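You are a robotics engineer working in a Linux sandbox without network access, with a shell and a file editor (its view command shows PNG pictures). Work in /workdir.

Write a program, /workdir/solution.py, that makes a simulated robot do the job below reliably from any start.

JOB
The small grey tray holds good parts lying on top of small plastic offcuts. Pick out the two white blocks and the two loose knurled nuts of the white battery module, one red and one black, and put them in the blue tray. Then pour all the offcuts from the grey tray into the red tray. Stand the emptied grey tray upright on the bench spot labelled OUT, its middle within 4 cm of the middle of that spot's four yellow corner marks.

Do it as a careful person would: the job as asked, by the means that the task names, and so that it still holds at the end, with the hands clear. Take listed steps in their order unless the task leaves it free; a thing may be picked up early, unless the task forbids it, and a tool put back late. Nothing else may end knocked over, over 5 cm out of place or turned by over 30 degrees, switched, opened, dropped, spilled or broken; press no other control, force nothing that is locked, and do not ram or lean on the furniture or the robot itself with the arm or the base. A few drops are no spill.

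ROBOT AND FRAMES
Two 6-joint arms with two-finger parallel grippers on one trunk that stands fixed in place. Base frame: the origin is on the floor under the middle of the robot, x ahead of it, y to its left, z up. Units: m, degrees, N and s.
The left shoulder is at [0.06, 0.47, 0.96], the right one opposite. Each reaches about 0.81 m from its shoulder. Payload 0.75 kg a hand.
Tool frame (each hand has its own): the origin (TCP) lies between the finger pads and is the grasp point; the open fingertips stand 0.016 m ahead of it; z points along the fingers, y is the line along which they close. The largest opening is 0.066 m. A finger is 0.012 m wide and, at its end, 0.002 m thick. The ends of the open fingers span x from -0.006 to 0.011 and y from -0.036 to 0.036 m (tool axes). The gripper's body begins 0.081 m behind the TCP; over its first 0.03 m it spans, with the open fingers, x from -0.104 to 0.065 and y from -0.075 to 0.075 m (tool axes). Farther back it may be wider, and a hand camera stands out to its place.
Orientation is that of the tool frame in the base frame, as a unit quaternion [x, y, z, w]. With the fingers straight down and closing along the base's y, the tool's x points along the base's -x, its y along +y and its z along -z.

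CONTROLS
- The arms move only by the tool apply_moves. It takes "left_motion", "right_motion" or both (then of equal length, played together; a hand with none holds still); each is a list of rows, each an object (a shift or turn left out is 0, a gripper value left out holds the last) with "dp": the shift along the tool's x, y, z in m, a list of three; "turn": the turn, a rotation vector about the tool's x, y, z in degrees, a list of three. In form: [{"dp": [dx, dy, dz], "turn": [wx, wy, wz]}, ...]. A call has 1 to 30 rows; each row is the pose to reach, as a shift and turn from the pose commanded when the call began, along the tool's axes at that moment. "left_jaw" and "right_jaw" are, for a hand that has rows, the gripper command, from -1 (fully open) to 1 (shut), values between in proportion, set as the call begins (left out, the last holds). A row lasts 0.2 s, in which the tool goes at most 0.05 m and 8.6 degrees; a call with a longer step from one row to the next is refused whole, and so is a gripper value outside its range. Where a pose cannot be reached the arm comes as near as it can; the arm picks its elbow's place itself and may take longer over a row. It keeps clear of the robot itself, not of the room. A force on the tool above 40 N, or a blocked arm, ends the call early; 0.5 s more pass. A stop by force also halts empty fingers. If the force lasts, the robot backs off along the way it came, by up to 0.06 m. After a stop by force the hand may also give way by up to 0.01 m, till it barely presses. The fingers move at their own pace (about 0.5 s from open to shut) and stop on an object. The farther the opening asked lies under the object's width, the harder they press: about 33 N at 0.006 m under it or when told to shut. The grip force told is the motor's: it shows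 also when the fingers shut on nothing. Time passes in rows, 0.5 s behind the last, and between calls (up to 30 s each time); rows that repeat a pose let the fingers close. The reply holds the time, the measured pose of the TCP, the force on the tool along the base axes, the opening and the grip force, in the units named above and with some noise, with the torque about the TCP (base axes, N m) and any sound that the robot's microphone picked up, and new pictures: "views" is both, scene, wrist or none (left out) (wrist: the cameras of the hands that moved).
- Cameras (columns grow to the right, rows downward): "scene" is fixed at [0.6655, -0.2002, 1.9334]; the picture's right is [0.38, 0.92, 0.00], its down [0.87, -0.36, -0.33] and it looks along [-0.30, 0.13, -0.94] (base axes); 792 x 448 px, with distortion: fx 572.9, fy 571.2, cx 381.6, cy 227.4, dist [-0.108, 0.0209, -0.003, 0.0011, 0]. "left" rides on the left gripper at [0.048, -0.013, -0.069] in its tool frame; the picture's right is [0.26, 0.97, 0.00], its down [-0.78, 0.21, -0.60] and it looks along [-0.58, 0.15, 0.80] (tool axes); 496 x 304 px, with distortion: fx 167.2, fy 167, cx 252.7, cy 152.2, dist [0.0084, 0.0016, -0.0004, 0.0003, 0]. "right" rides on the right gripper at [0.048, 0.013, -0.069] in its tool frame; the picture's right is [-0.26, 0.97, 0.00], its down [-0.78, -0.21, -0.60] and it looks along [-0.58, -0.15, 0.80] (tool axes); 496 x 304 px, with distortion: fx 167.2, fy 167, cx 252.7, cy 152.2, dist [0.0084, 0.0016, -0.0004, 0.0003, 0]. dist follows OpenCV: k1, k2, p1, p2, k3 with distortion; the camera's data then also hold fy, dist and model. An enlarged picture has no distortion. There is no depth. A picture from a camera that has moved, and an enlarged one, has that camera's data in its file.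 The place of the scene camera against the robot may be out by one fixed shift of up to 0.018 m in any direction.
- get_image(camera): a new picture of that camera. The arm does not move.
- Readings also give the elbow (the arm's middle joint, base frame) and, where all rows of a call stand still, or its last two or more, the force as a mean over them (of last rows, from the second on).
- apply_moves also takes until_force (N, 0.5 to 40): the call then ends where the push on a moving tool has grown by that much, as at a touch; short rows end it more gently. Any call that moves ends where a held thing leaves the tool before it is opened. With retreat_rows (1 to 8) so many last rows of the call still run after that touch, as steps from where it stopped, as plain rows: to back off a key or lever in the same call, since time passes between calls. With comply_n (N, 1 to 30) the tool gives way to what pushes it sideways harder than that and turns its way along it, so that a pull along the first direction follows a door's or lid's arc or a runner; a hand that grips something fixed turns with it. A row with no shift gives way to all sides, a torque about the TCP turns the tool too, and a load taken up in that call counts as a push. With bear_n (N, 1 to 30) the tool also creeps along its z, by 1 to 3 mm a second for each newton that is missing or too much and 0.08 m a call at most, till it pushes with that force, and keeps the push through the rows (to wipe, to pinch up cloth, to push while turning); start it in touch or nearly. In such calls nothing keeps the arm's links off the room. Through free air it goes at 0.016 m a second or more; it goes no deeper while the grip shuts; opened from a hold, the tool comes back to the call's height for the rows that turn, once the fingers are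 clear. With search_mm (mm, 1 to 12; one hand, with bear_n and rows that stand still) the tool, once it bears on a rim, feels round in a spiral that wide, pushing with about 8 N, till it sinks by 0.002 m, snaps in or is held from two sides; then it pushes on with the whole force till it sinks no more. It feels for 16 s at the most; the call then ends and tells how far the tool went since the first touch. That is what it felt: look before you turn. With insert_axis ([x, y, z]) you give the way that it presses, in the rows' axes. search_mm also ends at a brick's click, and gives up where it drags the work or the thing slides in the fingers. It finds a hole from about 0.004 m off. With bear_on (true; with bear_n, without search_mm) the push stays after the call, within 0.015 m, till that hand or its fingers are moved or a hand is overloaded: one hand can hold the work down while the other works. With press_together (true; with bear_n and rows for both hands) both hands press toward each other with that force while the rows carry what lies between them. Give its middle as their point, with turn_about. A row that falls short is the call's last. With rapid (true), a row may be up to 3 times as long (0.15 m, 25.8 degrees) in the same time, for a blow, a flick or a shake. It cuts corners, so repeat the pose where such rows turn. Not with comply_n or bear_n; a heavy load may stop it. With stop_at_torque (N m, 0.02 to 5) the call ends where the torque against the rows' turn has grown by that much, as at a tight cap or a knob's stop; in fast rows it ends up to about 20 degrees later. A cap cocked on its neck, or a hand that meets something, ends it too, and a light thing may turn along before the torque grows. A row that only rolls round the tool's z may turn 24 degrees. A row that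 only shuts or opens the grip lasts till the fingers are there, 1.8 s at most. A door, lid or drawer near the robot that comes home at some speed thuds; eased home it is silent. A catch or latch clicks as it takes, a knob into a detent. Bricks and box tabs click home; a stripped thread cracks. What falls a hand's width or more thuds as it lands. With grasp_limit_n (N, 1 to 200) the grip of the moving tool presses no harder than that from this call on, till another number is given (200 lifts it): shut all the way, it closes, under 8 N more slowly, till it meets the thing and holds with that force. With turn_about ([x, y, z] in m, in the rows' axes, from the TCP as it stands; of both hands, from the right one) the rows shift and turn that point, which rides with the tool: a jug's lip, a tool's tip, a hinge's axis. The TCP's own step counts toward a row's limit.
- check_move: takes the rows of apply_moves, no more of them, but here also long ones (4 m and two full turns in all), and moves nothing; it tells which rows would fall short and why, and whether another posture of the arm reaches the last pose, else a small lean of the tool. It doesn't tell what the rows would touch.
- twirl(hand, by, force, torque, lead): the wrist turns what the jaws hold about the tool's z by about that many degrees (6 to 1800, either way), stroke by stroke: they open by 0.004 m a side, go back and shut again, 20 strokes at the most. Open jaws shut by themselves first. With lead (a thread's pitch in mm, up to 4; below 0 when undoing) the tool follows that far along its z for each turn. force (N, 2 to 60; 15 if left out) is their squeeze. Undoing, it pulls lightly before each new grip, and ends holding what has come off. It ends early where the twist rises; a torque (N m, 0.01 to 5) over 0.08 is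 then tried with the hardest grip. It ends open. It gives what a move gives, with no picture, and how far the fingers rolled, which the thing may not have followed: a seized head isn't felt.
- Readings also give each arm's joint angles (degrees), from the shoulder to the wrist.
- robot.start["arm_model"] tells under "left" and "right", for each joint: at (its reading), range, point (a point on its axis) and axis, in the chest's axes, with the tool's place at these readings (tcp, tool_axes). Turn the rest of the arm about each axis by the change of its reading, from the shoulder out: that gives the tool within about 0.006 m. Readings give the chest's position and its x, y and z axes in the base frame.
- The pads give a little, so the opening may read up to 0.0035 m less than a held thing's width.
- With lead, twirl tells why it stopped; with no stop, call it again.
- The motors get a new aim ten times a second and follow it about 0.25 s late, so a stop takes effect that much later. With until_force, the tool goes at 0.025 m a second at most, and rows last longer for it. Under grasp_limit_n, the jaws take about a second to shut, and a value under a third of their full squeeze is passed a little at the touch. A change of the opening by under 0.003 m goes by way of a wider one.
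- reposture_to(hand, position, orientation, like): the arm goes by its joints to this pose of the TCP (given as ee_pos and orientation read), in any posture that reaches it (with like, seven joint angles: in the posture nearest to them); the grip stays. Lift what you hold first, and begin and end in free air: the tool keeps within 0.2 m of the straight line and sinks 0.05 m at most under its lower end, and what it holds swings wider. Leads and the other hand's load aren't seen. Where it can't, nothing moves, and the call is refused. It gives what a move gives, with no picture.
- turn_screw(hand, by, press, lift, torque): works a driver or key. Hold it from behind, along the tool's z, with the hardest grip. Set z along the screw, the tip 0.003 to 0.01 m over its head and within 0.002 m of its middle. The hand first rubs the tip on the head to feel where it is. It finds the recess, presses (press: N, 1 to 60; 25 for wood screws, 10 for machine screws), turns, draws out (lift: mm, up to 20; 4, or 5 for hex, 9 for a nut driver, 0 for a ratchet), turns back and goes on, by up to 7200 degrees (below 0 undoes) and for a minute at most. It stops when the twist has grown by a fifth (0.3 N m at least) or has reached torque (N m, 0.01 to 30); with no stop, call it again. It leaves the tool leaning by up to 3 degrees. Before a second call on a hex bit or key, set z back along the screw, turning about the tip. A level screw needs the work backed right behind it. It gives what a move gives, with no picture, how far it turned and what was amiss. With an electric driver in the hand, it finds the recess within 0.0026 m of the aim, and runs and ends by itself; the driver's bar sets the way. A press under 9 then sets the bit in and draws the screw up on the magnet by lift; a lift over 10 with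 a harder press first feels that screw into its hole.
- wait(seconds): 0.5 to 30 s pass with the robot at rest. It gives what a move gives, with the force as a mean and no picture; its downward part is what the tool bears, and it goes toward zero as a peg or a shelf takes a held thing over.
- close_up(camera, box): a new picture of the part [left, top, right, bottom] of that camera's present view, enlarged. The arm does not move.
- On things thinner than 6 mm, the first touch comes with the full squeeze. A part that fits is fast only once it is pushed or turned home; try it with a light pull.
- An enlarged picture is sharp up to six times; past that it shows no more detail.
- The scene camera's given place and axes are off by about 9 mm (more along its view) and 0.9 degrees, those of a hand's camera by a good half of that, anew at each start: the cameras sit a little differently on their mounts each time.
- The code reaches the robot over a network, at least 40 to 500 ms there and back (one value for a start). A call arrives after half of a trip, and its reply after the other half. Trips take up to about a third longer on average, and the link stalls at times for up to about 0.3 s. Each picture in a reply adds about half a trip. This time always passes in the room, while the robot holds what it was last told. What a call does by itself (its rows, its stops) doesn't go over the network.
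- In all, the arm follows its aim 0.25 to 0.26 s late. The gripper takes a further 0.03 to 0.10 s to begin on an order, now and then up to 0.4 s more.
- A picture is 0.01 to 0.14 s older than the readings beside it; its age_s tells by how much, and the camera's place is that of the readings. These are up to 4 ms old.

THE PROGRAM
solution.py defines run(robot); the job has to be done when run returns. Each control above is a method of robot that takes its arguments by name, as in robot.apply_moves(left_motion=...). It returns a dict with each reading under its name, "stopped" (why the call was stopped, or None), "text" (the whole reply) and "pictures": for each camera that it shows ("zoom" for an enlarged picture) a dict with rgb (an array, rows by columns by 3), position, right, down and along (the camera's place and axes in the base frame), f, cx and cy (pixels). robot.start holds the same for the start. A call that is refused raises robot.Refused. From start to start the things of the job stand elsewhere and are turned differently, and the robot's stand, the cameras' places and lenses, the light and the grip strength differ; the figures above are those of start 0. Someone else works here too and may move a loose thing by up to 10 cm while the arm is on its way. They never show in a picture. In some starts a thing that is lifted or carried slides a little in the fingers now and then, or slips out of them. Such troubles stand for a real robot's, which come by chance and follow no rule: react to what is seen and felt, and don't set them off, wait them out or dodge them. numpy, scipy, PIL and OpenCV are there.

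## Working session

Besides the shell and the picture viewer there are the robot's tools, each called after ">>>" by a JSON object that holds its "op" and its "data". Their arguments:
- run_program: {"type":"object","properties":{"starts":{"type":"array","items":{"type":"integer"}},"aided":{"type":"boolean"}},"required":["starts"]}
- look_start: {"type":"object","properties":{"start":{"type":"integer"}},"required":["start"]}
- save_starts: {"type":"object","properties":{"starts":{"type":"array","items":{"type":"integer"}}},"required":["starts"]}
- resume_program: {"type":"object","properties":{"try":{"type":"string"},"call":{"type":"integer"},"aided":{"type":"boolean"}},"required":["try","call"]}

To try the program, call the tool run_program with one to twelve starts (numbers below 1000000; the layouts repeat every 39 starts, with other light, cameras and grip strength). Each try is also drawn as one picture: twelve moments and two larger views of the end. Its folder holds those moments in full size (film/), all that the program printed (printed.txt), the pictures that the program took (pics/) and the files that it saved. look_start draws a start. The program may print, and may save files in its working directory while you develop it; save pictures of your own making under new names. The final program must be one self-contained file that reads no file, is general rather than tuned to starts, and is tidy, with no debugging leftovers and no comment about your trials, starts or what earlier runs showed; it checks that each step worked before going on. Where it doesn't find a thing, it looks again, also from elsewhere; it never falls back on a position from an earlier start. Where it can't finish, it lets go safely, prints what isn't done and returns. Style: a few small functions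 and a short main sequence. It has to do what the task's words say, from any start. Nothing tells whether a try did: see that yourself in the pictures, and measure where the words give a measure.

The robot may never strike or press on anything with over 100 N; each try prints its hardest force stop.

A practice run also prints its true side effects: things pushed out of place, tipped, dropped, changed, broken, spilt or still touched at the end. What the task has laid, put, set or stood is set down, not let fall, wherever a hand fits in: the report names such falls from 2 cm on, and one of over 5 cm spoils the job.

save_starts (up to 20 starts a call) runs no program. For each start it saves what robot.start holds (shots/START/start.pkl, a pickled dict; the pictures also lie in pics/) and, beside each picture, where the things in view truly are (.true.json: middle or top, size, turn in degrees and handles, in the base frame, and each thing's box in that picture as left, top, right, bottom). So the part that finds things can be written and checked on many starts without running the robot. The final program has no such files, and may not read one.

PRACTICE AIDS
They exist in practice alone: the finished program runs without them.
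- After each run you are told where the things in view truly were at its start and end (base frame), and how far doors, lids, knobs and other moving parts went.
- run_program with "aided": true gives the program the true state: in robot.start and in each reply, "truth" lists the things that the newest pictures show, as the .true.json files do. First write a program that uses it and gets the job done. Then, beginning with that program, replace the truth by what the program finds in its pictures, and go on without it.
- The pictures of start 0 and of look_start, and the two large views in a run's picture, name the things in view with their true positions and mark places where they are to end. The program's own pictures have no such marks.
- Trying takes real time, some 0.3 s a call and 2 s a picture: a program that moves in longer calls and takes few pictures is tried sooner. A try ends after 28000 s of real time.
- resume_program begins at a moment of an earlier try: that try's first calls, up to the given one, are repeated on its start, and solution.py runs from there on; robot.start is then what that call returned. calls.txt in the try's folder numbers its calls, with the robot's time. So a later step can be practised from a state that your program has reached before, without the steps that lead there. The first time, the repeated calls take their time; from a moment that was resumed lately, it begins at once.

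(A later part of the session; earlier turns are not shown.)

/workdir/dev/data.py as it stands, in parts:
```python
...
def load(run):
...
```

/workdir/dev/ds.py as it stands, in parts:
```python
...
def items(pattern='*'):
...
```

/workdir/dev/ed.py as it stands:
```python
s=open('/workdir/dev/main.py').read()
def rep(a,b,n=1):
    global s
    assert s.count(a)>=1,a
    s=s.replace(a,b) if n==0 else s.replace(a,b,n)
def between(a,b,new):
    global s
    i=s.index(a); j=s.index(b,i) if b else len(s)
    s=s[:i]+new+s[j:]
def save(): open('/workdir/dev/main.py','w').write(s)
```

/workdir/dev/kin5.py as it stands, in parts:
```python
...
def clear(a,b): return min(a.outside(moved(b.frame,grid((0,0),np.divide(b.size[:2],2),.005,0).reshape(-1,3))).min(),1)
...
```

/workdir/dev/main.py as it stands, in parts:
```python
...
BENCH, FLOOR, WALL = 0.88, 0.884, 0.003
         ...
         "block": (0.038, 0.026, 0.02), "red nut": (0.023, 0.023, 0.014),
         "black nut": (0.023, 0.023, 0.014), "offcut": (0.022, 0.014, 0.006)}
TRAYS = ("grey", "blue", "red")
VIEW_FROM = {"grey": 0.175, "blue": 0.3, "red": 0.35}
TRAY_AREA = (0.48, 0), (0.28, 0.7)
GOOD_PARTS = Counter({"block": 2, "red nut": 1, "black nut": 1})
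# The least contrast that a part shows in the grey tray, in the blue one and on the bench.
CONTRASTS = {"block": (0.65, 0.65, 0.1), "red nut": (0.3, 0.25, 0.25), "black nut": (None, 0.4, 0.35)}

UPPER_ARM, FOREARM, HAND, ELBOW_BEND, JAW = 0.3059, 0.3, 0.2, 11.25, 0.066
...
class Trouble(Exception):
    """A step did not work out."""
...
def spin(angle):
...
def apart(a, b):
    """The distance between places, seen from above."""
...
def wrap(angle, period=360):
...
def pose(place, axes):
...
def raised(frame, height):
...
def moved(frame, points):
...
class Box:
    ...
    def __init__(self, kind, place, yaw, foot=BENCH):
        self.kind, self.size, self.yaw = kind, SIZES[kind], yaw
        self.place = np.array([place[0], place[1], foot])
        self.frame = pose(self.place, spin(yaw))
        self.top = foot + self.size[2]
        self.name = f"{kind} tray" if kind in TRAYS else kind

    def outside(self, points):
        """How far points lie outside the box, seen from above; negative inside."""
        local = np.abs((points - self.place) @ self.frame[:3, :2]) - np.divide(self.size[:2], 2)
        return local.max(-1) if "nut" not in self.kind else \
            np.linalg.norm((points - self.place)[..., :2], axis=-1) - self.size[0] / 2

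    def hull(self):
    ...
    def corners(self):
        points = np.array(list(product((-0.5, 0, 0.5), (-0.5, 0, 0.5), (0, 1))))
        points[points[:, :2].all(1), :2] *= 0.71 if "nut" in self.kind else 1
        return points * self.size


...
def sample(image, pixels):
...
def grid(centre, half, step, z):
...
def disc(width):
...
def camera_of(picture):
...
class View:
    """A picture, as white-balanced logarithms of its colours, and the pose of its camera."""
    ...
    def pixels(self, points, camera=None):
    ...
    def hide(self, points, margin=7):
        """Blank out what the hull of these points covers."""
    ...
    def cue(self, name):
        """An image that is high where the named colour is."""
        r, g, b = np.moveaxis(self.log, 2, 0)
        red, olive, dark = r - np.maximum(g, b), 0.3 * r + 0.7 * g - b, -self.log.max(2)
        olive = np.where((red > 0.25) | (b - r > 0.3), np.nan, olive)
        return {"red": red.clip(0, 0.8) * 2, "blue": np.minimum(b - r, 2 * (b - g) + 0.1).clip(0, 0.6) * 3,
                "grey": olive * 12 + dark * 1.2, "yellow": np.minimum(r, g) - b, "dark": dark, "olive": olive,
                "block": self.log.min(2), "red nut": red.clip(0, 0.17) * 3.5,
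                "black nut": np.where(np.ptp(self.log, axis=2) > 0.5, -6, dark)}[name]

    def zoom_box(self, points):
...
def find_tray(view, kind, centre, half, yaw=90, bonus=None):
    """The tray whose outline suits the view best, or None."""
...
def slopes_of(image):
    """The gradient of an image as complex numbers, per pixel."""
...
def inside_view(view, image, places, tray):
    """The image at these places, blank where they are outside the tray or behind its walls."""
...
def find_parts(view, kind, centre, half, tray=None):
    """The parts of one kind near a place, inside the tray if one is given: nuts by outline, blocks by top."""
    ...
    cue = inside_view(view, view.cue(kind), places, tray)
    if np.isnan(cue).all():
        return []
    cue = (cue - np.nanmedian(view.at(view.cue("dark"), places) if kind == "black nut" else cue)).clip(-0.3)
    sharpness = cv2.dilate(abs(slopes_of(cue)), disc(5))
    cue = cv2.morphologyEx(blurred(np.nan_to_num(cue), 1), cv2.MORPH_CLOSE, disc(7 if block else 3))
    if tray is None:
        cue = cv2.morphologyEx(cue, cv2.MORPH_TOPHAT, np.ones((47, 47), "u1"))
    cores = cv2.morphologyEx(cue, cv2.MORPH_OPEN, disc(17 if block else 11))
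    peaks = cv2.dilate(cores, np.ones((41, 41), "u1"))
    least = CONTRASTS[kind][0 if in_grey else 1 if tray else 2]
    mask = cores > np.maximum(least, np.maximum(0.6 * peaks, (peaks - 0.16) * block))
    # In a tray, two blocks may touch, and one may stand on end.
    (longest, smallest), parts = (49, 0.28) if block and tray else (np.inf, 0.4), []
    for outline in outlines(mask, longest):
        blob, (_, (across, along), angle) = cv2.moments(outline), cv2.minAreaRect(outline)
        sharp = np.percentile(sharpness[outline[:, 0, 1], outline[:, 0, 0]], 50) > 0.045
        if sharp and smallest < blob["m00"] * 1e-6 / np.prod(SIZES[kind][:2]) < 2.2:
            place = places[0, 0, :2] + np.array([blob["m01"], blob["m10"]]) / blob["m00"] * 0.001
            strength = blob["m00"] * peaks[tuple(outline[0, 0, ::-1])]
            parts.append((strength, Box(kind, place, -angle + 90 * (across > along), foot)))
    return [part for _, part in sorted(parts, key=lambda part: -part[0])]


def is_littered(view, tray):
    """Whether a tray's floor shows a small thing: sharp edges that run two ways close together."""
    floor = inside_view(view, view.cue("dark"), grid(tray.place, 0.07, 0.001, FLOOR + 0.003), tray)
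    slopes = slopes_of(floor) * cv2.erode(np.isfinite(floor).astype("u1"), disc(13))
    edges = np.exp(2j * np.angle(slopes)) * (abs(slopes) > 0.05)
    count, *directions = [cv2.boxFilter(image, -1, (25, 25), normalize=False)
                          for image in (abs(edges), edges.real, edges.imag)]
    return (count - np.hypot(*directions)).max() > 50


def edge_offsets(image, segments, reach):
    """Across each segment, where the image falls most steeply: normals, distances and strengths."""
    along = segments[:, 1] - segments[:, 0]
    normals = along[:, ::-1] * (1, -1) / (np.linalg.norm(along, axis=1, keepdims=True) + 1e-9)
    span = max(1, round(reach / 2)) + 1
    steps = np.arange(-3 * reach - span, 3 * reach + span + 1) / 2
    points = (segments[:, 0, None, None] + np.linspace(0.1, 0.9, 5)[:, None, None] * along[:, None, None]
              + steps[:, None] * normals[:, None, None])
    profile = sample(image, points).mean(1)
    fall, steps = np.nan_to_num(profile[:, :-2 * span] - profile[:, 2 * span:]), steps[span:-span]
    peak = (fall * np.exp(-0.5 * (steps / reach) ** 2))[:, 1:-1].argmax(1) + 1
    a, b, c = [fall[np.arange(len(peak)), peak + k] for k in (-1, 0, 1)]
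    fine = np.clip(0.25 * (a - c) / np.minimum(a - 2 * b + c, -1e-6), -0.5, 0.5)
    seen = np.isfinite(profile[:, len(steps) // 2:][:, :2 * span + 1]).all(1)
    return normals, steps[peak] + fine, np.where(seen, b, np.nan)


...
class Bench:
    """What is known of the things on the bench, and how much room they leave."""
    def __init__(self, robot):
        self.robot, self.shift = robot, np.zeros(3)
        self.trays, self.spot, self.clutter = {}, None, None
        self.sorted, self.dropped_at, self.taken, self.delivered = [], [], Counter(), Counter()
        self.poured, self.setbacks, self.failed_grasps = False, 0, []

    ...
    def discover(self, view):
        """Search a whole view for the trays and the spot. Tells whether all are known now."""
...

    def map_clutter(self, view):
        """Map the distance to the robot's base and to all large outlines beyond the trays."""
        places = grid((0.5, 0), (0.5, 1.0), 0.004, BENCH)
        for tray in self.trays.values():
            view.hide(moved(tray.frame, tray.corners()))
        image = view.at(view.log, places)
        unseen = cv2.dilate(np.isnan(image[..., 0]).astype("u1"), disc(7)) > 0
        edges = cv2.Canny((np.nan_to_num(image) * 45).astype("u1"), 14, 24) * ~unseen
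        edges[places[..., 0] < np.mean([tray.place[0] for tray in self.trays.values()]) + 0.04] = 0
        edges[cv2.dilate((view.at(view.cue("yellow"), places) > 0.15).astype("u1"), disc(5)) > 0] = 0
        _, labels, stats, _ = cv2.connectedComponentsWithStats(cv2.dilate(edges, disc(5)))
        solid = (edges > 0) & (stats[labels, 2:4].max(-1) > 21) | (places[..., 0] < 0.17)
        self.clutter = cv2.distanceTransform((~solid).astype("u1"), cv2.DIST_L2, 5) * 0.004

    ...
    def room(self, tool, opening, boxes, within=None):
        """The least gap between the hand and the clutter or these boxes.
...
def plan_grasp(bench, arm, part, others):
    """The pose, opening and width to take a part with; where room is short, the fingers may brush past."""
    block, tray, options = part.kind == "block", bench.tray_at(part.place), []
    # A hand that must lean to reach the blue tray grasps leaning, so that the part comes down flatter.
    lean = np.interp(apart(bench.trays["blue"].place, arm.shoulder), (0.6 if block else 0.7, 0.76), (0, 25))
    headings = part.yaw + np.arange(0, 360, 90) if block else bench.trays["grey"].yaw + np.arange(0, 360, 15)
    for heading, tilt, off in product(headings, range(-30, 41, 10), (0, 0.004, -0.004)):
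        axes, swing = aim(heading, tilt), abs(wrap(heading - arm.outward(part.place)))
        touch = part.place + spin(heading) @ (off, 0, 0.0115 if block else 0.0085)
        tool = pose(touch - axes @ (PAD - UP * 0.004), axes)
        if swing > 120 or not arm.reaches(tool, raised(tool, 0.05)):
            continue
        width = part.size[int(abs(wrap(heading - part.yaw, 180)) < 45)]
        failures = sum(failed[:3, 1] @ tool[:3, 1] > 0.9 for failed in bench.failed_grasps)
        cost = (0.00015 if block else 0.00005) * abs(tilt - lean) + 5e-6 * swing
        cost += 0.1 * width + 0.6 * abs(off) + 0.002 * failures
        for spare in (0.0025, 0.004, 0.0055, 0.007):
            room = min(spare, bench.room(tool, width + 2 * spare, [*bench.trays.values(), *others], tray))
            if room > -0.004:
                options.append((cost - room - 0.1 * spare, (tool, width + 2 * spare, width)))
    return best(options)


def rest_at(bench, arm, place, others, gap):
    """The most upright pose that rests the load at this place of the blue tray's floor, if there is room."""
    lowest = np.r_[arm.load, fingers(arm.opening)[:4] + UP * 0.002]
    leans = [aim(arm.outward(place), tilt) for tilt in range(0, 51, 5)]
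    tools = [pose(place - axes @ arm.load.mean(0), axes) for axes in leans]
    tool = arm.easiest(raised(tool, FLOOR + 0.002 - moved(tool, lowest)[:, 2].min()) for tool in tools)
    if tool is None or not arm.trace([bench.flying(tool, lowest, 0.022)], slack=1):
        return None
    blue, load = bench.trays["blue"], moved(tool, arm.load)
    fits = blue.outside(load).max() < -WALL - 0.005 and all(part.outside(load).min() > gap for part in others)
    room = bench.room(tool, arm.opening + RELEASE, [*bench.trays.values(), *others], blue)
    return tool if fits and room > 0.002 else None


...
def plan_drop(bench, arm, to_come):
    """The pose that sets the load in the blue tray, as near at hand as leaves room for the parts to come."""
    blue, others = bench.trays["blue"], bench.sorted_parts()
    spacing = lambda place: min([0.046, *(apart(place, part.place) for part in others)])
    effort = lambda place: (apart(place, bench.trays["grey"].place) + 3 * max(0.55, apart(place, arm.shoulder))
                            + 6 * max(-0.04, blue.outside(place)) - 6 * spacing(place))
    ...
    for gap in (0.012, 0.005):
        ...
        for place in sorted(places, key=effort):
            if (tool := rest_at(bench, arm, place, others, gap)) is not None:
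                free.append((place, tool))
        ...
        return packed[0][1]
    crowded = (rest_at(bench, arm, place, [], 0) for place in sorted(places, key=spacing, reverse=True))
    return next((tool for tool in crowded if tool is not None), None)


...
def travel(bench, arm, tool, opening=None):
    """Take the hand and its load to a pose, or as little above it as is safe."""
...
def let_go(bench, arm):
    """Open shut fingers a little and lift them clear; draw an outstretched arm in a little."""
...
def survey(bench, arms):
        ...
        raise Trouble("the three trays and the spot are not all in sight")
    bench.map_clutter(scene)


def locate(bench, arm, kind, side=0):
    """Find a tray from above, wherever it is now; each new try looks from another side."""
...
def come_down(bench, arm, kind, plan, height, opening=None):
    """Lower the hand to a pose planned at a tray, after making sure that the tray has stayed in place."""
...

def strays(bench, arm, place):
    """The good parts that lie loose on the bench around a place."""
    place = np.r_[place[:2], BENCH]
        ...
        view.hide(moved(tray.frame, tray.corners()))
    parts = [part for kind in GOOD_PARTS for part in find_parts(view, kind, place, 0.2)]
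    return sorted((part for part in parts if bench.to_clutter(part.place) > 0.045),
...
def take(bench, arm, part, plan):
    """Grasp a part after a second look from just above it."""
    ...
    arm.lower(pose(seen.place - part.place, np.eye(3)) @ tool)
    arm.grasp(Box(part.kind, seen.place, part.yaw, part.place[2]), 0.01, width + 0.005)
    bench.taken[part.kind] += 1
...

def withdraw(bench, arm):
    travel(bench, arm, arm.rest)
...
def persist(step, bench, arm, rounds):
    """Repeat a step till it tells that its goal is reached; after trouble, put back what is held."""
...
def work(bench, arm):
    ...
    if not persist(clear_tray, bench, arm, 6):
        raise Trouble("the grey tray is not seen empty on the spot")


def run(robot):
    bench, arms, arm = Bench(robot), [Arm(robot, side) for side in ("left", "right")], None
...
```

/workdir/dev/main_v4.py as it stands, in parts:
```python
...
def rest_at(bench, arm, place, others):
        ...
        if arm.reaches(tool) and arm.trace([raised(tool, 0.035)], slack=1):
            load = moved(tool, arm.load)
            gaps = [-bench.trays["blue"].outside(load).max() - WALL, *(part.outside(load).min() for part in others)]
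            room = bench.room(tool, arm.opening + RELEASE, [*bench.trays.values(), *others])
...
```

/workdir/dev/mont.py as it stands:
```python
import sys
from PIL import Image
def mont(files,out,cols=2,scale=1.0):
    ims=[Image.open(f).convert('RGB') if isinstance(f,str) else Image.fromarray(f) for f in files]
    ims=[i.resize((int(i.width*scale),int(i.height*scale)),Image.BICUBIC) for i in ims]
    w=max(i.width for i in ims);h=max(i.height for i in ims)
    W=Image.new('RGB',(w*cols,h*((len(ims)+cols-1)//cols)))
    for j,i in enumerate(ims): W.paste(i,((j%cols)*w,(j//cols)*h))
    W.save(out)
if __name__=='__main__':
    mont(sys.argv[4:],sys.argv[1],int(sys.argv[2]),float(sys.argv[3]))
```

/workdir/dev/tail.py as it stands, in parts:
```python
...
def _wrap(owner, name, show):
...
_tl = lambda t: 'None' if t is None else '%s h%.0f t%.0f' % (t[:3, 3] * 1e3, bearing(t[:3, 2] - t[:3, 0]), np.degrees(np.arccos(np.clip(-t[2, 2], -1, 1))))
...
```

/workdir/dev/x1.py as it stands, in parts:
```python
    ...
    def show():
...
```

View /workdir/dev/a.png

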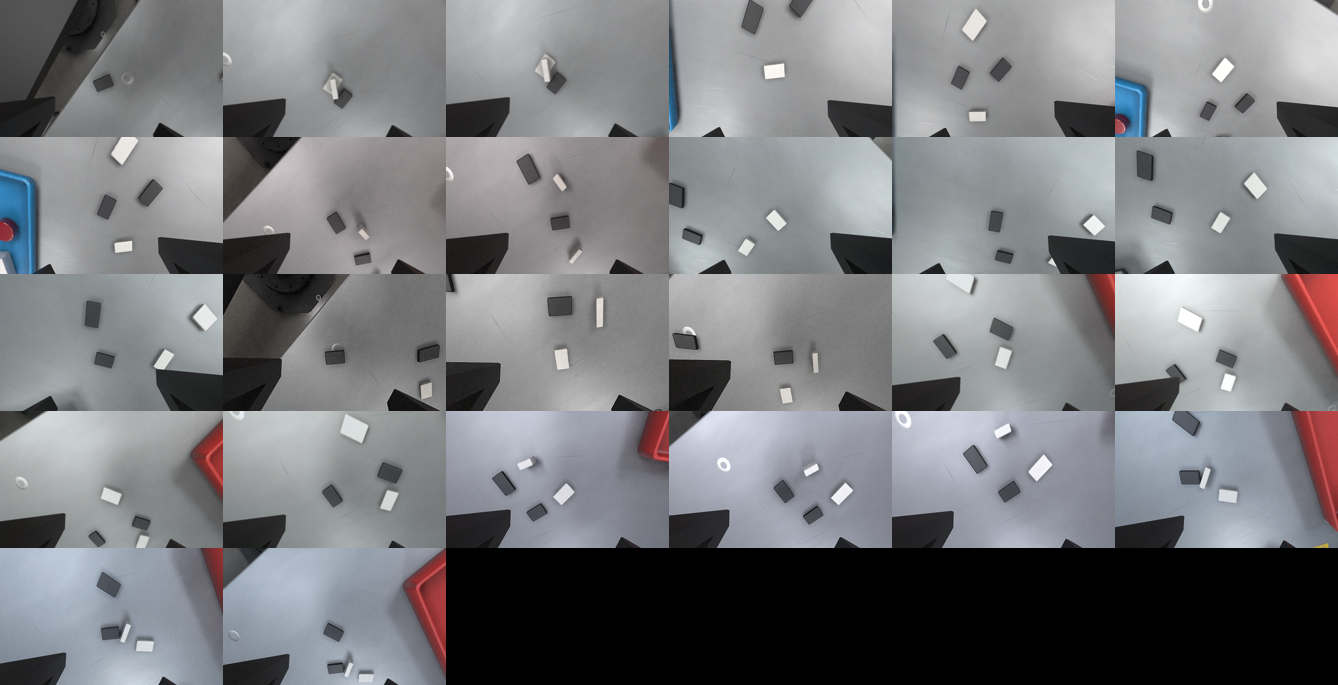

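```bash
cd /workdir/dev && python - <<'E'
from ed import *
rep('''         "black nut": (0.023, 0.023, 0.014), "offcut": (0.022, 0.014, 0.006)}
TRAYS = ("grey", "blue", "red")
''','''         "black nut": (0.023, 0.023, 0.014), "white offcut": (0.022, 0.014, 0.006),
         "dark offcut": (0.022, 0.014, 0.006)}
TRAYS, OFFCUTS = ("grey", "blue", "red"), ("white offcut", "dark offcut")
''')
rep('''CONTRASTS = {"block": (0.65, 0.65, 0.1), "red nut": (0.3, 0.25, 0.25), "black nut": (None, 0.4, 0.35)}
''','''CONTRASTS = {"block": (0.65, 0.65, 0.1), "red nut": (0.3, 0.25, 0.25), "black nut": (None, 0.4, 0.35),
             "white offcut": (None, None, 0.08), "dark offcut": (None, None, 0.3)}
''')
rep('''                "block": self.log.min(2), "red nut": red.clip(0, 0.17) * 3.5,
                "black nut": np.where(np.ptp(self.log, axis=2) > 0.5, -6, dark)}[name]
''','''                "block": white, "white offcut": white, "red nut": red.clip(0, 0.17) * 3.5,
                "black nut": np.where(np.ptp(self.log, axis=2) > 0.5, -6, dark), "dark offcut": dark}[name]
''')
rep('''        red, olive, dark = r - np.maximum(g, b), 0.3 * r + 0.7 * g - b, -self.log.max(2)
''','''        red, olive = r - np.maximum(g, b), 0.3 * r + 0.7 * g - b
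        white, dark = self.log.min(2), -self.log.max(2)
''')
rep('''disc(17 if block else 11))''','''disc(17 if block else 5 if kind in OFFCUTS else 11))''')
rep('''    # In a tray, two blocks may touch, and one may stand on end.
    (longest, smallest), parts = (49, 0.28) if block and tray else (np.inf, 0.4), []
''','''    # In a tray, two blocks may touch, and one may stand on end; so may an offcut.
    longest, parts = 49 if block and tray else np.inf, []
    smallest = 0.28 if block and tray else 0.2 if kind in OFFCUTS else 0.4
''')
rep('''def edge_offsets(image''','''def new_specks(view, before):
    """The places of small things on the bench that an earlier view from the same camera does not show."""
    places = grid(*TRAY_AREA, 0.002, BENCH)
    now, then = [sample(one.cue("dark"), view.pixels(places)) for one in (view, before)]
    changed = (abs(slopes_of(now) - slopes_of(then)) > 0.025) & (abs(slopes_of(now)) > 0.025)
    _, _, stats, middles = cv2.connectedComponentsWithStats(cv2.dilate(changed.astype("u1"), disc(3)))
    return [places[round(i), round(j)] for (j, i), (*_, across, along, area) in zip(middles, stats)
            if area > 50 and max(across, along) < 48]


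def edge_offsets(image''')
save()
E
cat > t52.py <<'E'
import sys,pickle,glob; sys.path.insert(0,'/workdir/dev')
import main; from main import *
from mont import mont
np.set_printoptions(precision=0,suppress=True,linewidth=200)
ims=[]
for f in sorted(glob.glob('/workdir/runs/0*/spill.pkl')):
    d=pickle.load(open(f,'rb')); b=Bench(None)
    first=View(d['first'],camera_of(d['first'])); b.discover(first); b.map_clutter(first)
    view=View(d['scene'],pose(d['shift'],np.eye(3))@camera_of(d['scene']))
    for t in [find_tray(view,k,p,0.12,y) for k,(p,y) in d['trays'].items()]: view.hide(moved(t.frame,t.corners()),9)
    sp=new_specks(view,first)
    T=d['truth']['things'] if isinstance(d['truth'],dict) else d['truth']
    O=[np.array(t['centre']) for t in T if 'offcut' in t['name']]
    print(f[-24:-10],'specks->offcut',np.array([min(apart(s,o) for o in O) for s in sp])*1e3,'offcut->speck',np.array([min([1,*(apart(s,o) for s in sp)]) for o in O])*1e3)
    places=grid(*TRAY_AREA,0.002,BENCH); now,then=[sample(v.cue('dark'),view.pixels(places)) for v in (view,first)]
    ims.append(np.dstack([(abs(slopes_of(now)-slopes_of(then))*5000).clip(0,255).astype('u1')]*3))
    row=[]
    for place,yaw,pic,cam,mask in d['views']:
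        v=View(pic,cam); v.log[mask]=np.nan
        P=[p for k in OFFCUTS for p in find_parts(v,k,place,0.1)]
        p=min(P,key=lambda p:apart(p.place,place),default=None)
        row.append('%s %.0f/%.0f n%d'%(p.kind[0],apart(p.place,place)*1e3,wrap(p.yaw-yaw,180),len(P)) if p else 'none')
    print('   ',*row,sep=' | ')
mont(ims,'/workdir/dev/a.png',2,0.9)
E
python t52.py
```

```text
s/038_start141 specks->offcut [ 17.  14. 227.] offcut->speck [20. 17. 21. 14.]
    | d 7/2 n2 | w 10/39 n2 | d 7/-1 n2
ns/038_start17 specks->offcut [166.   4.   4.   4.   3. 224. 251.] offcut->speck [3. 4. 4. 4.]
    | w 15/2 n3 | d 15/-0 n4 | w 14/-0 n5 | d 16/6 n7
ns/038_start25 specks->offcut [493. 416. 248. 126. 335. 153. 145.  97. 189. 102.  92. 336.  13.  37.  11.  10.] offcut->speck [10. 13. 11.]
    | d 7/5 n4 | d 5/1 n5
uns/038_start3 specks->offcut [162.   7.   7.   7.   7.] offcut->speck [7. 7. 7. 7.]
    | w 1/1 n3 | d 0/1 n2 | w 3/-1 n4 | d 0/1 n4
ns/038_start30 specks->offcut [ 13.  11.  12.  12. 213.] offcut->speck [12. 13. 12. 11.]
    | d 6/0 n2 | w 6/-1 n3 | d 6/1 n4
ns/038_start44 specks->offcut [566. 133.   8.   7.  14. 206.] offcut->speck [14. 17.  8.  7.]
    | w 10/-2 n4 | d 9/-4 n5 | w 8/0 n5 | d 10/-3 n4
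ns/038_start60 specks->offcut [326. 210. 188. 196. 168. 138. 135. 139.  11.   8. 800.   6.   7. 322. 268.] offcut->speck [ 6.  8. 11.  7.]
    | w 2/-0 n5 | d 2/-2 n6 | d 2/-9 n3
uns/038_start9 specks->offcut [642. 578. 525. 420. 195. 613. 151. 148.   8.   1.   5.] offcut->speck [ 5.  1. 19.  8.]
    | w 6/-1 n5 | d 5/-4 n4 | d 6/0 n4
```

View /workdir/dev/a.png

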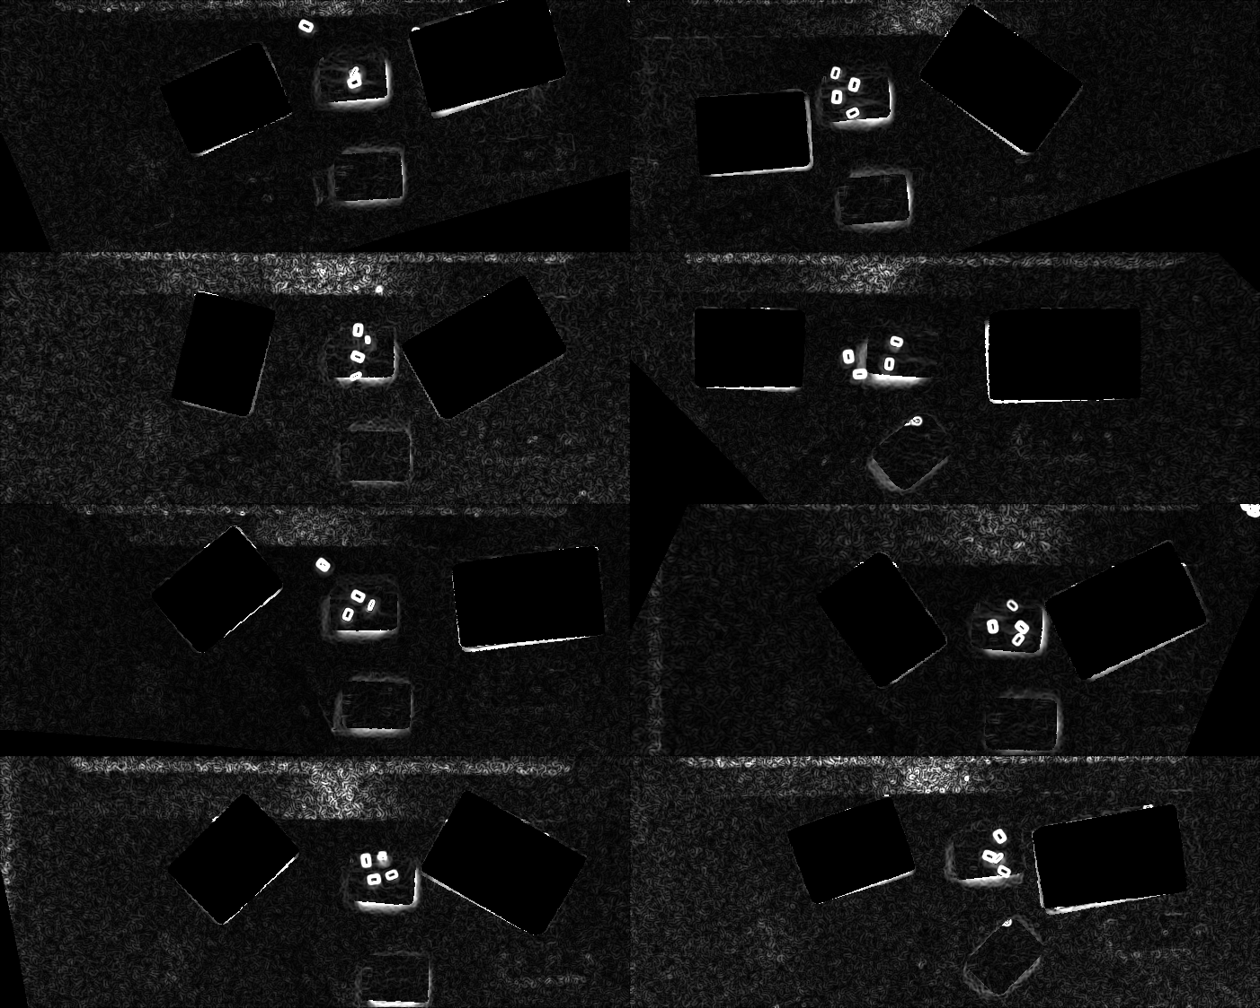

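```bash
cd /workdir/dev && python - <<'E'
from ed import *
between('def is_littered(view, tray):','def edge_offsets(image','''def crossings(slopes, width):
    """For each pixel, how many of the edges around it run across the others."""
    edges = np.exp(2j * np.angle(slopes)) * (slopes != 0)
    count, *directions = [cv2.boxFilter(image, -1, (width, width), normalize=False)
                          for image in (abs(edges), edges.real, edges.imag)]
    return count - np.hypot(*directions)


def is_littered(view, tray):
    """Whether a tray's floor shows a small thing."""
    floor = inside_view(view, view.cue("dark"), grid(tray.place, 0.07, 0.001, FLOOR + 0.003), tray)
    slopes = slopes_of(floor) * cv2.erode(np.isfinite(floor).astype("u1"), disc(13))
    return crossings(slopes * (abs(slopes) > 0.05), 25).max() > 50


def new_specks(view, before):
    """The places of small things on the bench that an earlier view from the same camera does not show."""
    places = grid((0.5, 0), (0.28, 0.62), 0.002, BENCH)
    images = [sample(np.exp(one.log.mean(2)), view.pixels(places)) for one in (view, before)]
    now, then = [slopes_of(image / np.nanmedian(image)) for image in images]
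    new = abs(now) > 0.02 + 2 * cv2.dilate(abs(then), disc(3))
    _, labels, stats, _ = cv2.connectedComponentsWithStats(cv2.dilate(new.astype("u1"), disc(3)))
    score = crossings(now * new * (stats[labels, 2:4].max(-1) < 50), 15)
    return [places[round(i), round(j)]
            for j, i in cv2.connectedComponentsWithStats((score > 22).astype("u1"))[3][1:]]


''')
save()
E
python - <<'E'
s=open('/workdir/dev/t52.py').read()
a=s.index("    places=grid(*TRAY_AREA"); b=s.index("    row=[]")
s=s[:a]+"""    places=grid((0.5,0),(0.28,0.62),0.002,BENCH); images=[sample(np.exp(one.log.mean(2)),view.pixels(places)) for one in (view,first)]
    now,then=[slopes_of(i/np.nanmedian(i)) for i in images]; new=abs(now)>0.02+2*cv2.dilate(abs(then),disc(3)); sc=crossings(now*new,15)
    near=np.min([apart(places,o) for o in O],0)<0.045
    print('    scores',[int(sc[apart(places,o)<0.022].max()) for o in O],'else',int(sc[~near].max()))
    ims.append(np.dstack([(abs(now)*new*5000).clip(0,255),(sc*6).clip(0,255),new*255]).astype('u1'))
"""+s[b:]
s=s.replace("    print('   ',*row,sep=' | ')\n","")
open('/workdir/dev/t52.py','w').write(s)
E
python t52.py
```

```text
s/038_start141 specks->offcut [17. 14.] offcut->speck [20. 17. 21. 14.]
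    scores [151, 99, 146, 159] else 20
ns/038_start17 specks->offcut [ 4. 28.] offcut->speck [37. 29.  4. 28.]
    scores [97, 114, 72, 119] else 1
ns/038_start25 specks->offcut [24. 22.] offcut->speck [23. 24. 22.]
    scores [70, 110, 123] else 48
uns/038_start3 specks->offcut [ 9. 19.  7.] offcut->speck [ 9. 30.  7. 19.]
    scores [117, 114, 102, 100] else 3
ns/038_start30 specks->offcut [11. 27.] offcut->speck [29. 11. 27. 32.]
    scores [99, 80, 105, 122] else 1
ns/038_start44 specks->offcut [16.  7.] offcut->speck [31. 16. 47.  7.]
    scores [152, 152, 74, 120] else 1
ns/038_start60 specks->offcut [21.] offcut->speck [28. 40. 36. 21.]
    scores [108, 109, 161, 144] else 15
uns/038_start9 specks->offcut [12.] offcut->speck [44. 12. 13. 41.]
    scores [138, 156, 156, 124] else 28
```

```bash
cd /workdir/dev && python - <<'E'
from ed import *
rep('(score > 22)','(score > 50)')
rep('''        self.trays, self.spot, self.clutter = {}, None, None
''','''        self.trays, self.spot, self.clutter, self.first_view = {}, None, None, None
''')
rep('''    def map_clutter(self, view):''','''    def look_for_spill(self):
        """The places where the scene camera shows small things that were not on the bench at first."""
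        view = self.view()
        for tray in [find_tray(view, kind, old.place, 0.12, old.yaw) or old for kind, old in self.trays.items()]:
            view.hide(moved(tray.frame, tray.corners()), 9)
        return new_specks(view, self.first_view)

    def map_clutter(self, view):''')
rep('''    bench.map_clutter(scene)
''','''    bench.map_clutter(scene)
    bench.first_view = scene
''')
rep('''        touch = part.place + spin(heading) @ (off, 0, 0.0115 if block else 0.0085)
''','''        touch = part.place + spin(heading) @ (off, 0, 0.0015 + part.size[2] / 2)
''')
rep('''    headings = part.yaw + np.arange(0, 360, 90) if block else bench.trays["grey"].yaw + np.arange(0, 360, 15)
''','''    headings = bench.trays["grey"].yaw + np.arange(0, 360, 15) if part.round else part.yaw + np.arange(0, 360, 90)
''')
rep('''        self.top = foot + self.size[2]
''','''        self.top, self.round = foot + self.size[2], "nut" in kind
''')
rep('''        local = np.abs((points - self.place) @ self.frame[:3, :2]) - np.divide(self.size[:2], 2)
        return local.max(-1) if "nut" not in self.kind else \\
            np.linalg.norm((points - self.place)[..., :2], axis=-1) - self.size[0] / 2
''','''        if self.round:
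            return apart(points, self.place) - self.size[0] / 2
        return (np.abs((points - self.place) @ self.frame[:3, :2]) - np.divide(self.size[:2], 2)).max(-1)
''')
rep('''0.71 if "nut" in self.kind else 1''','''0.71 if self.round else 1''')
rep('''def rest_at(bench, arm, place, others, gap):
    """The most upright pose that rests the load at this place of the blue tray's floor, if there is room."""
''','''def rest_at(bench, arm, tray, place, others=(), gap=0):
    """The most upright pose that rests the load at this place of a tray's floor, if there is room."""
''')
rep('''    blue, load = bench.trays["blue"], moved(tool, arm.load)
    fits = blue.outside(load).max()''','''    load = moved(tool, arm.load)
    fits = tray.outside(load).max()''')
rep('''[*bench.trays.values(), *others], blue)
    return tool if fits''','''[*bench.trays.values(), *others], tray)
    return tool if fits''')
rep('''rest_at(bench, arm, place, others, gap)) is not None''','''rest_at(bench, arm, blue, place, others, gap)) is not None''')
rep('''    crowded = (rest_at(bench, arm, place, [], 0) for place in sorted(places, key=spacing, reverse=True))
    return next((tool for tool in crowded if tool is not None), None)
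''','''    crowded = (rest_at(bench, arm, blue, place) for place in sorted(places, key=spacing, reverse=True))
    return next((tool for tool in crowded if tool is not None), None)


def plan_discard(bench, arm):
    """The pose that holds the load just above the offcuts in the red tray."""
    red = bench.trays["red"]
    places = moved(red.frame, grid((0, 0), (0.105, 0.06), 0.015, 0).reshape(-1, 3))
    effort = lambda place: apart(place, red.place) + 3 * max(0.55, apart(place, arm.shoulder))
    tools = (rest_at(bench, arm, red, place) for place in sorted(places, key=effort))
    return next((raised(tool, 0.007) for tool in tools if tool is not None), None)
''')
rep('''def strays(bench, arm, place):
    """The good parts that lie loose on the bench around a place."""''','''def strays(bench, arm, place, kinds=GOOD_PARTS):
    """The things of these kinds that lie loose on the bench around a place, the nearest first."""''')
rep('''    parts = [part for kind in GOOD_PARTS for part in find_parts(view, kind, place, 0.2)]''','''    parts = [part for kind in kinds for part in find_parts(view, kind, place, 0.2)]''')
rep('''part.yaw, part.place[2]), 0.01, width + 0.005)''','''part.yaw, part.place[2]), 0.002 if part.kind in OFFCUTS else 0.01,
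              width + 0.005)''')
rep('''def withdraw(bench, arm):''','''def clear_spill(bench, arm):
    """Move one spilt offcut from the bench to the red tray, or tell that none is seen."""
    travel(bench, arm, arm.rest)
    for place in bench.look_for_spill():
        offcuts = [one for one in strays(bench, arm, place, OFFCUTS) if apart(one.place, place) < 0.06]
        for offcut in offcuts:
            if plan := plan_grasp(bench, arm, offcut, [other for other in offcuts if other is not offcut]):
                take(bench, arm, offcut, plan)
                locate(bench, arm, "red")
                come_down(bench, arm, "red", lambda: plan_discard(bench, arm), 0.03)
                let_go(bench, arm)
                return False
        if offcuts:
            raise Trouble("a spilt offcut lies where the fingers can't take it")
    return True


def withdraw(bench, arm):''')
rep('''        raise Trouble("the grey tray is not seen empty on the spot")
''','''        raise Trouble("the grey tray is not seen empty on the spot")
    if not persist(clear_spill, bench, arm, 10):
        raise Trouble("an offcut is still seen on the bench")
''')
save()
E
cat > x5.py <<'E'

# pour beside the red tray
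_pp0 = pour_path
_home = []
_pour0 = pour
def pour(bench, arm):
    _home.append(arm.held.place + np.r_[np.random.default_rng(int(bench.robot.start['pictures']['scene']['rgb'].sum())).uniform(-0.03, 0.03, 2), 0])
    try: _pour0(bench, arm)
    finally: _home.clear()
def pour_path(bench, hold, target, *a):
    return _pp0(bench, hold, _home[0] if _home else target, *a)
_wrap(Bench, 'look_for_spill', lambda r, b: ' '.join(str(p[:2] * 1e3) for p in r))
_wrap(G, 'plan_discard', lambda r, *a: _tl(r))
E
cd .. && cat dev/main.py dev/tail.py dev/x5.py > solution.py && python -c "import ast;ast.parse(open('solution.py').read())"
```

```text
(no output)
```

>>> {"op": "run_program", "data": {"starts": [141,25,17,60], "aided": true}}

```text
start 141: the program ran to its end; ended at 350 s after 217 calls; force stops 0; side effects: none; picture: runs/039_start141/film.png
truly, at the start (base frame, m): spacer block middle [0.37, 0.066, 0.9], turned 90.0 degrees; busbar tray top [0.41, -0.181, 0.884], turned -65.0 degrees; spacer block middle [0.37, 0.135, 0.898], turned 89.0 degrees; knurled terminal nut middle [0.386, 0.098, 0.894], turned 89.0 degrees; knurled terminal nut middle [0.354, 0.099, 0.894], turned 92.0 degrees; scrap tray middle [0.37, 0.1, 0.9], turned 90.0 degrees; reject tray middle [0.326, 0.393, 0.9], turned -74.0 degrees; plastic offcut middle [0.385, 0.075, 0.887], turned 90.0 degrees; plastic offcut middle [0.385, 0.12, 0.887], turned 110.0 degrees; plastic offcut middle [0.355, 0.075, 0.887], turned 130.0 degrees; plastic offcut middle [0.355, 0.12, 0.887], turned 150.0 degrees; outfeed spot top [0.59, 0.13, 0.88], turned 90.0 degrees; sponge middle [0.55, -0.375, 0.896]; knurled terminal nut middle [0.554, 0.4, 0.946], turned -87.0 degrees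; busbar tray middle [0.41, -0.181, 0.89], turned -65.0 degrees
truly, at the end (base frame, m): spacer block middle [0.412, -0.135, 0.894], turned 121.0 degrees; busbar tray top [0.41, -0.181, 0.884], turned -65.0 degrees; spacer block middle [0.393, -0.195, 0.893], turned 118.0 degrees; knurled terminal nut middle [0.351, -0.135, 0.891], turned 28.0 degrees; knurled terminal nut middle [0.443, -0.185, 0.891], turned 34.0 degrees; scrap tray middle [0.581, 0.13, 0.9], turned 90.0 degrees; reject tray middle [0.326, 0.393, 0.9], turned -74.0 degrees; plastic offcut middle [0.32, 0.367, 0.887], turned 159.0 degrees; plastic offcut middle [0.331, 0.392, 0.887], turned -15.0 degrees; plastic offcut middle [0.325, 0.398, 0.893], turned 169.0 degrees; plastic offcut middle [0.349, 0.375, 0.887], turned -136.0 degrees; outfeed spot top [0.59, 0.13, 0.88], turned 90.0 degrees; knurled terminal nut middle [0.546, 0.54, 0.946], turned -87.0 degrees; battery module middle [0.55, 0.47, 0.913], turned -87.0 degrees; knurled terminal nut middle [0.554, 0.4, 0.946], turned -87.0 degrees
truly, parts that move: test button slides from 0 (shut) to 3 (open) mm: -0 at the start, -0 to -0 on the way, -0 at the end; probe switch turns from 0 (shut) to 90 (open) degrees: 0 at the start, 0 to 0 on the way, 0 at the end; test range dial turns from 0 (shut) to 90 (open) degrees: 0 at the start, 0 to 0 on the way, 0 at the end
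Setback: the white offcut is not where it was seen
calls 217 clock 350.1

start 25: the program ran to its end; ended at 412 s after 251 calls; force stops 0; side effects: none; picture: runs/039_start25/film.png
truly, at the start (base frame, m): spacer block middle [0.42, 0.066, 0.9], turned 90.0 degrees; busbar tray top [0.421, -0.207, 0.884], turned 168.0 degrees; spacer block middle [0.42, 0.135, 0.898], turned 89.0 degrees; knurled terminal nut middle [0.436, 0.098, 0.894], turned 89.0 degrees; knurled terminal nut middle [0.404, 0.099, 0.894], turned 92.0 degrees; scrap tray middle [0.42, 0.1, 0.9], turned 90.0 degrees; reject tray middle [0.402, 0.375, 0.9], turned 120.0 degrees; plastic offcut middle [0.435, 0.075, 0.887], turned 90.0 degrees; plastic offcut middle [0.435, 0.12, 0.887], turned 110.0 degrees; plastic offcut middle [0.405, 0.075, 0.887], turned 130.0 degrees; plastic offcut middle [0.405, 0.12, 0.887], turned 150.0 degrees; outfeed spot top [0.64, 0.13, 0.88], turned 90.0 degrees; busbar tray middle [0.421, -0.207, 0.89], turned 168.0 degrees; sponge middle [0.6, -0.375, 0.896]; knurled terminal nut middle [0.604, 0.4, 0.946], turned -87.0 degrees
truly, at the end (base frame, m): spacer block middle [0.435, -0.178, 0.894], turned 119.0 degrees; busbar tray top [0.421, -0.208, 0.884], turned 168.0 degrees; spacer block middle [0.348, -0.201, 0.893], turned 112.0 degrees; knurled terminal nut middle [0.392, -0.173, 0.891], turned 36.0 degrees; knurled terminal nut middle [0.352, -0.139, 0.891], turned -149.0 degrees; scrap tray middle [0.637, 0.136, 0.9], turned 90.0 degrees; reject tray middle [0.402, 0.375, 0.9], turned 120.0 degrees; plastic offcut middle [0.402, 0.375, 0.901], turned 167.0 degrees; plastic offcut middle [0.389, 0.369, 0.887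], turned -22.0 degrees; plastic offcut middle [0.406, 0.39, 0.891], turned 162.0 degrees; plastic offcut middle [0.411, 0.373, 0.891], turned 163.0 degrees; outfeed spot top [0.64, 0.13, 0.88], turned 90.0 degrees; knurled terminal nut middle [0.596, 0.54, 0.946], turned -87.0 degrees
truly, parts that move: test button slides from 0 (shut) to 3 (open) mm: -0 at the start, -0 to -0 on the way, -0 at the end; probe switch turns from 0 (shut) to 90 (open) degrees: 0 at the start, 0 to 0 on the way, 0 at the end; emergency stop button slides from 0 (shut) to 8 (open) mm: 0 at the start, 0 to 0 on the way, 0 at the end; test range dial turns from 0 (shut) to 90 (open) degrees: 0 at the start, 0 to 0 on the way, 0 at the end; right clamp arm turns from 0 (shut) to 85 (open) degrees: 0 at the start, 0 to 0 on the way, 0 at the end
calls 251 clock 412.0

start 17: the program ran to its end; ended at 457 s after 246 calls; force stops 0; side effects: none; picture: runs/039_start17/film.png
truly, at the start (base frame, m): spacer block middle [0.42, -0.234, 0.9], turned 90.0 degrees; busbar tray top [0.497, -0.424, 0.884], turned -85.0 degrees; spacer block middle [0.42, -0.165, 0.898], turned 89.0 degrees; knurled terminal nut middle [0.436, -0.202, 0.894], turned 89.0 degrees; knurled terminal nut middle [0.404, -0.201, 0.894], turned 92.0 degrees; scrap tray middle [0.42, -0.2, 0.9], turned 90.0 degrees; reject tray middle [0.386, 0.12, 0.9], turned 55.0 degrees; plastic offcut middle [0.435, -0.225, 0.887], turned 90.0 degrees; plastic offcut middle [0.435, -0.18, 0.887], turned 110.0 degrees; plastic offcut middle [0.405, -0.225, 0.887], turned 130.0 degrees; plastic offcut middle [0.405, -0.18, 0.887], turned 150.0 degrees; outfeed spot top [0.64, -0.17, 0.88], turned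 90.0 degrees; busbar tray middle [0.497, -0.424, 0.89], turned -85.0 degrees; marker pen middle [0.549, 0.65, 0.889], turned 92.0 degrees; knurled terminal nut middle [0.596, 0.24, 0.946], turned -87.0 degrees
truly, at the end (base frame, m): spacer block middle [0.525, -0.351, 0.894], turned 15.0 degrees; busbar tray top [0.497, -0.424, 0.884], turned -86.0 degrees; spacer block middle [0.509, -0.396, 0.893], turned 10.0 degrees; knurled terminal nut middle [0.473, -0.35, 0.891], turned 107.0 degrees; knurled terminal nut middle [0.457, -0.394, 0.891], turned 105.0 degrees; scrap tray middle [0.645, -0.162, 0.9], turned 92.0 degrees; reject tray middle [0.386, 0.12, 0.9], turned 55.0 degrees; plastic offcut middle [0.44, -0.251, 0.883], turned 35.0 degrees; plastic offcut middle [0.351, 0.016, 0.893], turned -120.0 degrees; plastic offcut middle [0.348, 0.015, 0.903], turned 151.0 degrees; outfeed spot top [0.64, -0.17, 0.88], turned 90.0 degrees; marker pen middle [0.549, 0.65, 0.889], turned 92.0 degrees; busbar tray middle [0.497, -0.424, 0.89], turned -86.0 degrees; sponge middle [0.6, -0.675, 0.896]
truly, parts that move: test button slides from 0 (shut) to 3 (open) mm: -0 at the start, -0 to -0 on the way, -0 at the end; probe switch turns from 0 (shut) to 90 (open) degrees: 0 at the start, 0 to 0 on the way, 0 at the end; test range dial turns from 0 (shut) to 90 (open) degrees: 0 at the start, 0 to 0 on the way, 0 at the end
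Setback: the white offcut is not where it was seen
Setback: the white offcut is not where it was seen
Setback: the white offcut is not where it was seen
Setback: the white offcut is not where it was seen
Setback: the white offcut is not where it was seen
Setback: the white offcut is not where it was seen
Setback: the fingers have not closed on the white offcut
Not done: an offcut is still seen on the bench
calls 246 clock 456.4

start 60: the program ran to its end; ended at 316 s after 209 calls; force stops 1, the hardest at 40 N; side effects: none; picture: runs/039_start60/film.png
truly, at the start (base frame, m): spacer block middle [0.47, 0.116, 0.9], turned 90.0 degrees; busbar tray top [0.43, -0.185, 0.884], turned 133.0 degrees; spacer block middle [0.47, 0.185, 0.898], turned 89.0 degrees; knurled terminal nut middle [0.486, 0.148, 0.894], turned 89.0 degrees; knurled terminal nut middle [0.454, 0.149, 0.894], turned 92.0 degrees; scrap tray middle [0.47, 0.15, 0.9], turned 90.0 degrees; reject tray middle [0.437, 0.415, 0.9], turned 63.0 degrees; plastic offcut middle [0.485, 0.125, 0.887], turned 90.0 degrees; plastic offcut middle [0.485, 0.17, 0.887], turned 110.0 degrees; plastic offcut middle [0.455, 0.17, 0.887], turned 150.0 degrees; outfeed spot top [0.69, 0.18, 0.88], turned 90.0 degrees; busbar tray middle [0.43, -0.185, 0.89], turned 133.0 degrees
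truly, at the end (base frame, m): spacer block middle [0.445, -0.148, 0.894], turned 123.0 degrees; busbar tray top [0.43, -0.185, 0.884], turned 133.0 degrees; spacer block middle [0.397, -0.145, 0.893], turned 117.0 degrees; knurled terminal nut middle [0.353, -0.155, 0.891], turned 30.0 degrees; knurled terminal nut middle [0.402, -0.203, 0.891], turned 27.0 degrees; scrap tray middle [0.698, 0.176, 0.9], turned 90.0 degrees; reject tray middle [0.437, 0.415, 0.9], turned 63.0 degrees; plastic offcut middle [0.429, 0.414, 0.887], turned -7.0 degrees; plastic offcut middle [0.451, 0.409, 0.89], turned 175.0 degrees; plastic offcut middle [0.426, 0.418, 0.893], turned 174.0 degrees; plastic offcut middle [0.438, 0.414, 0.899], turned 173.0 degrees; outfeed spot top [0.69, 0.18, 0.88], turned 90.0 degrees; knurled terminal nut middle [0.646, 0.59, 0.946], turned -87.0 degrees
truly, parts that move: test button slides from 0 (shut) to 3 (open) mm: -0 at the start, -0 to -0 on the way, -0 at the end; probe switch turns from 0 (shut) to 90 (open) degrees: 0 at the start, 0 to 0 on the way, 0 at the end
Setback: the fingers were stopped
calls 209 clock 315.8
```

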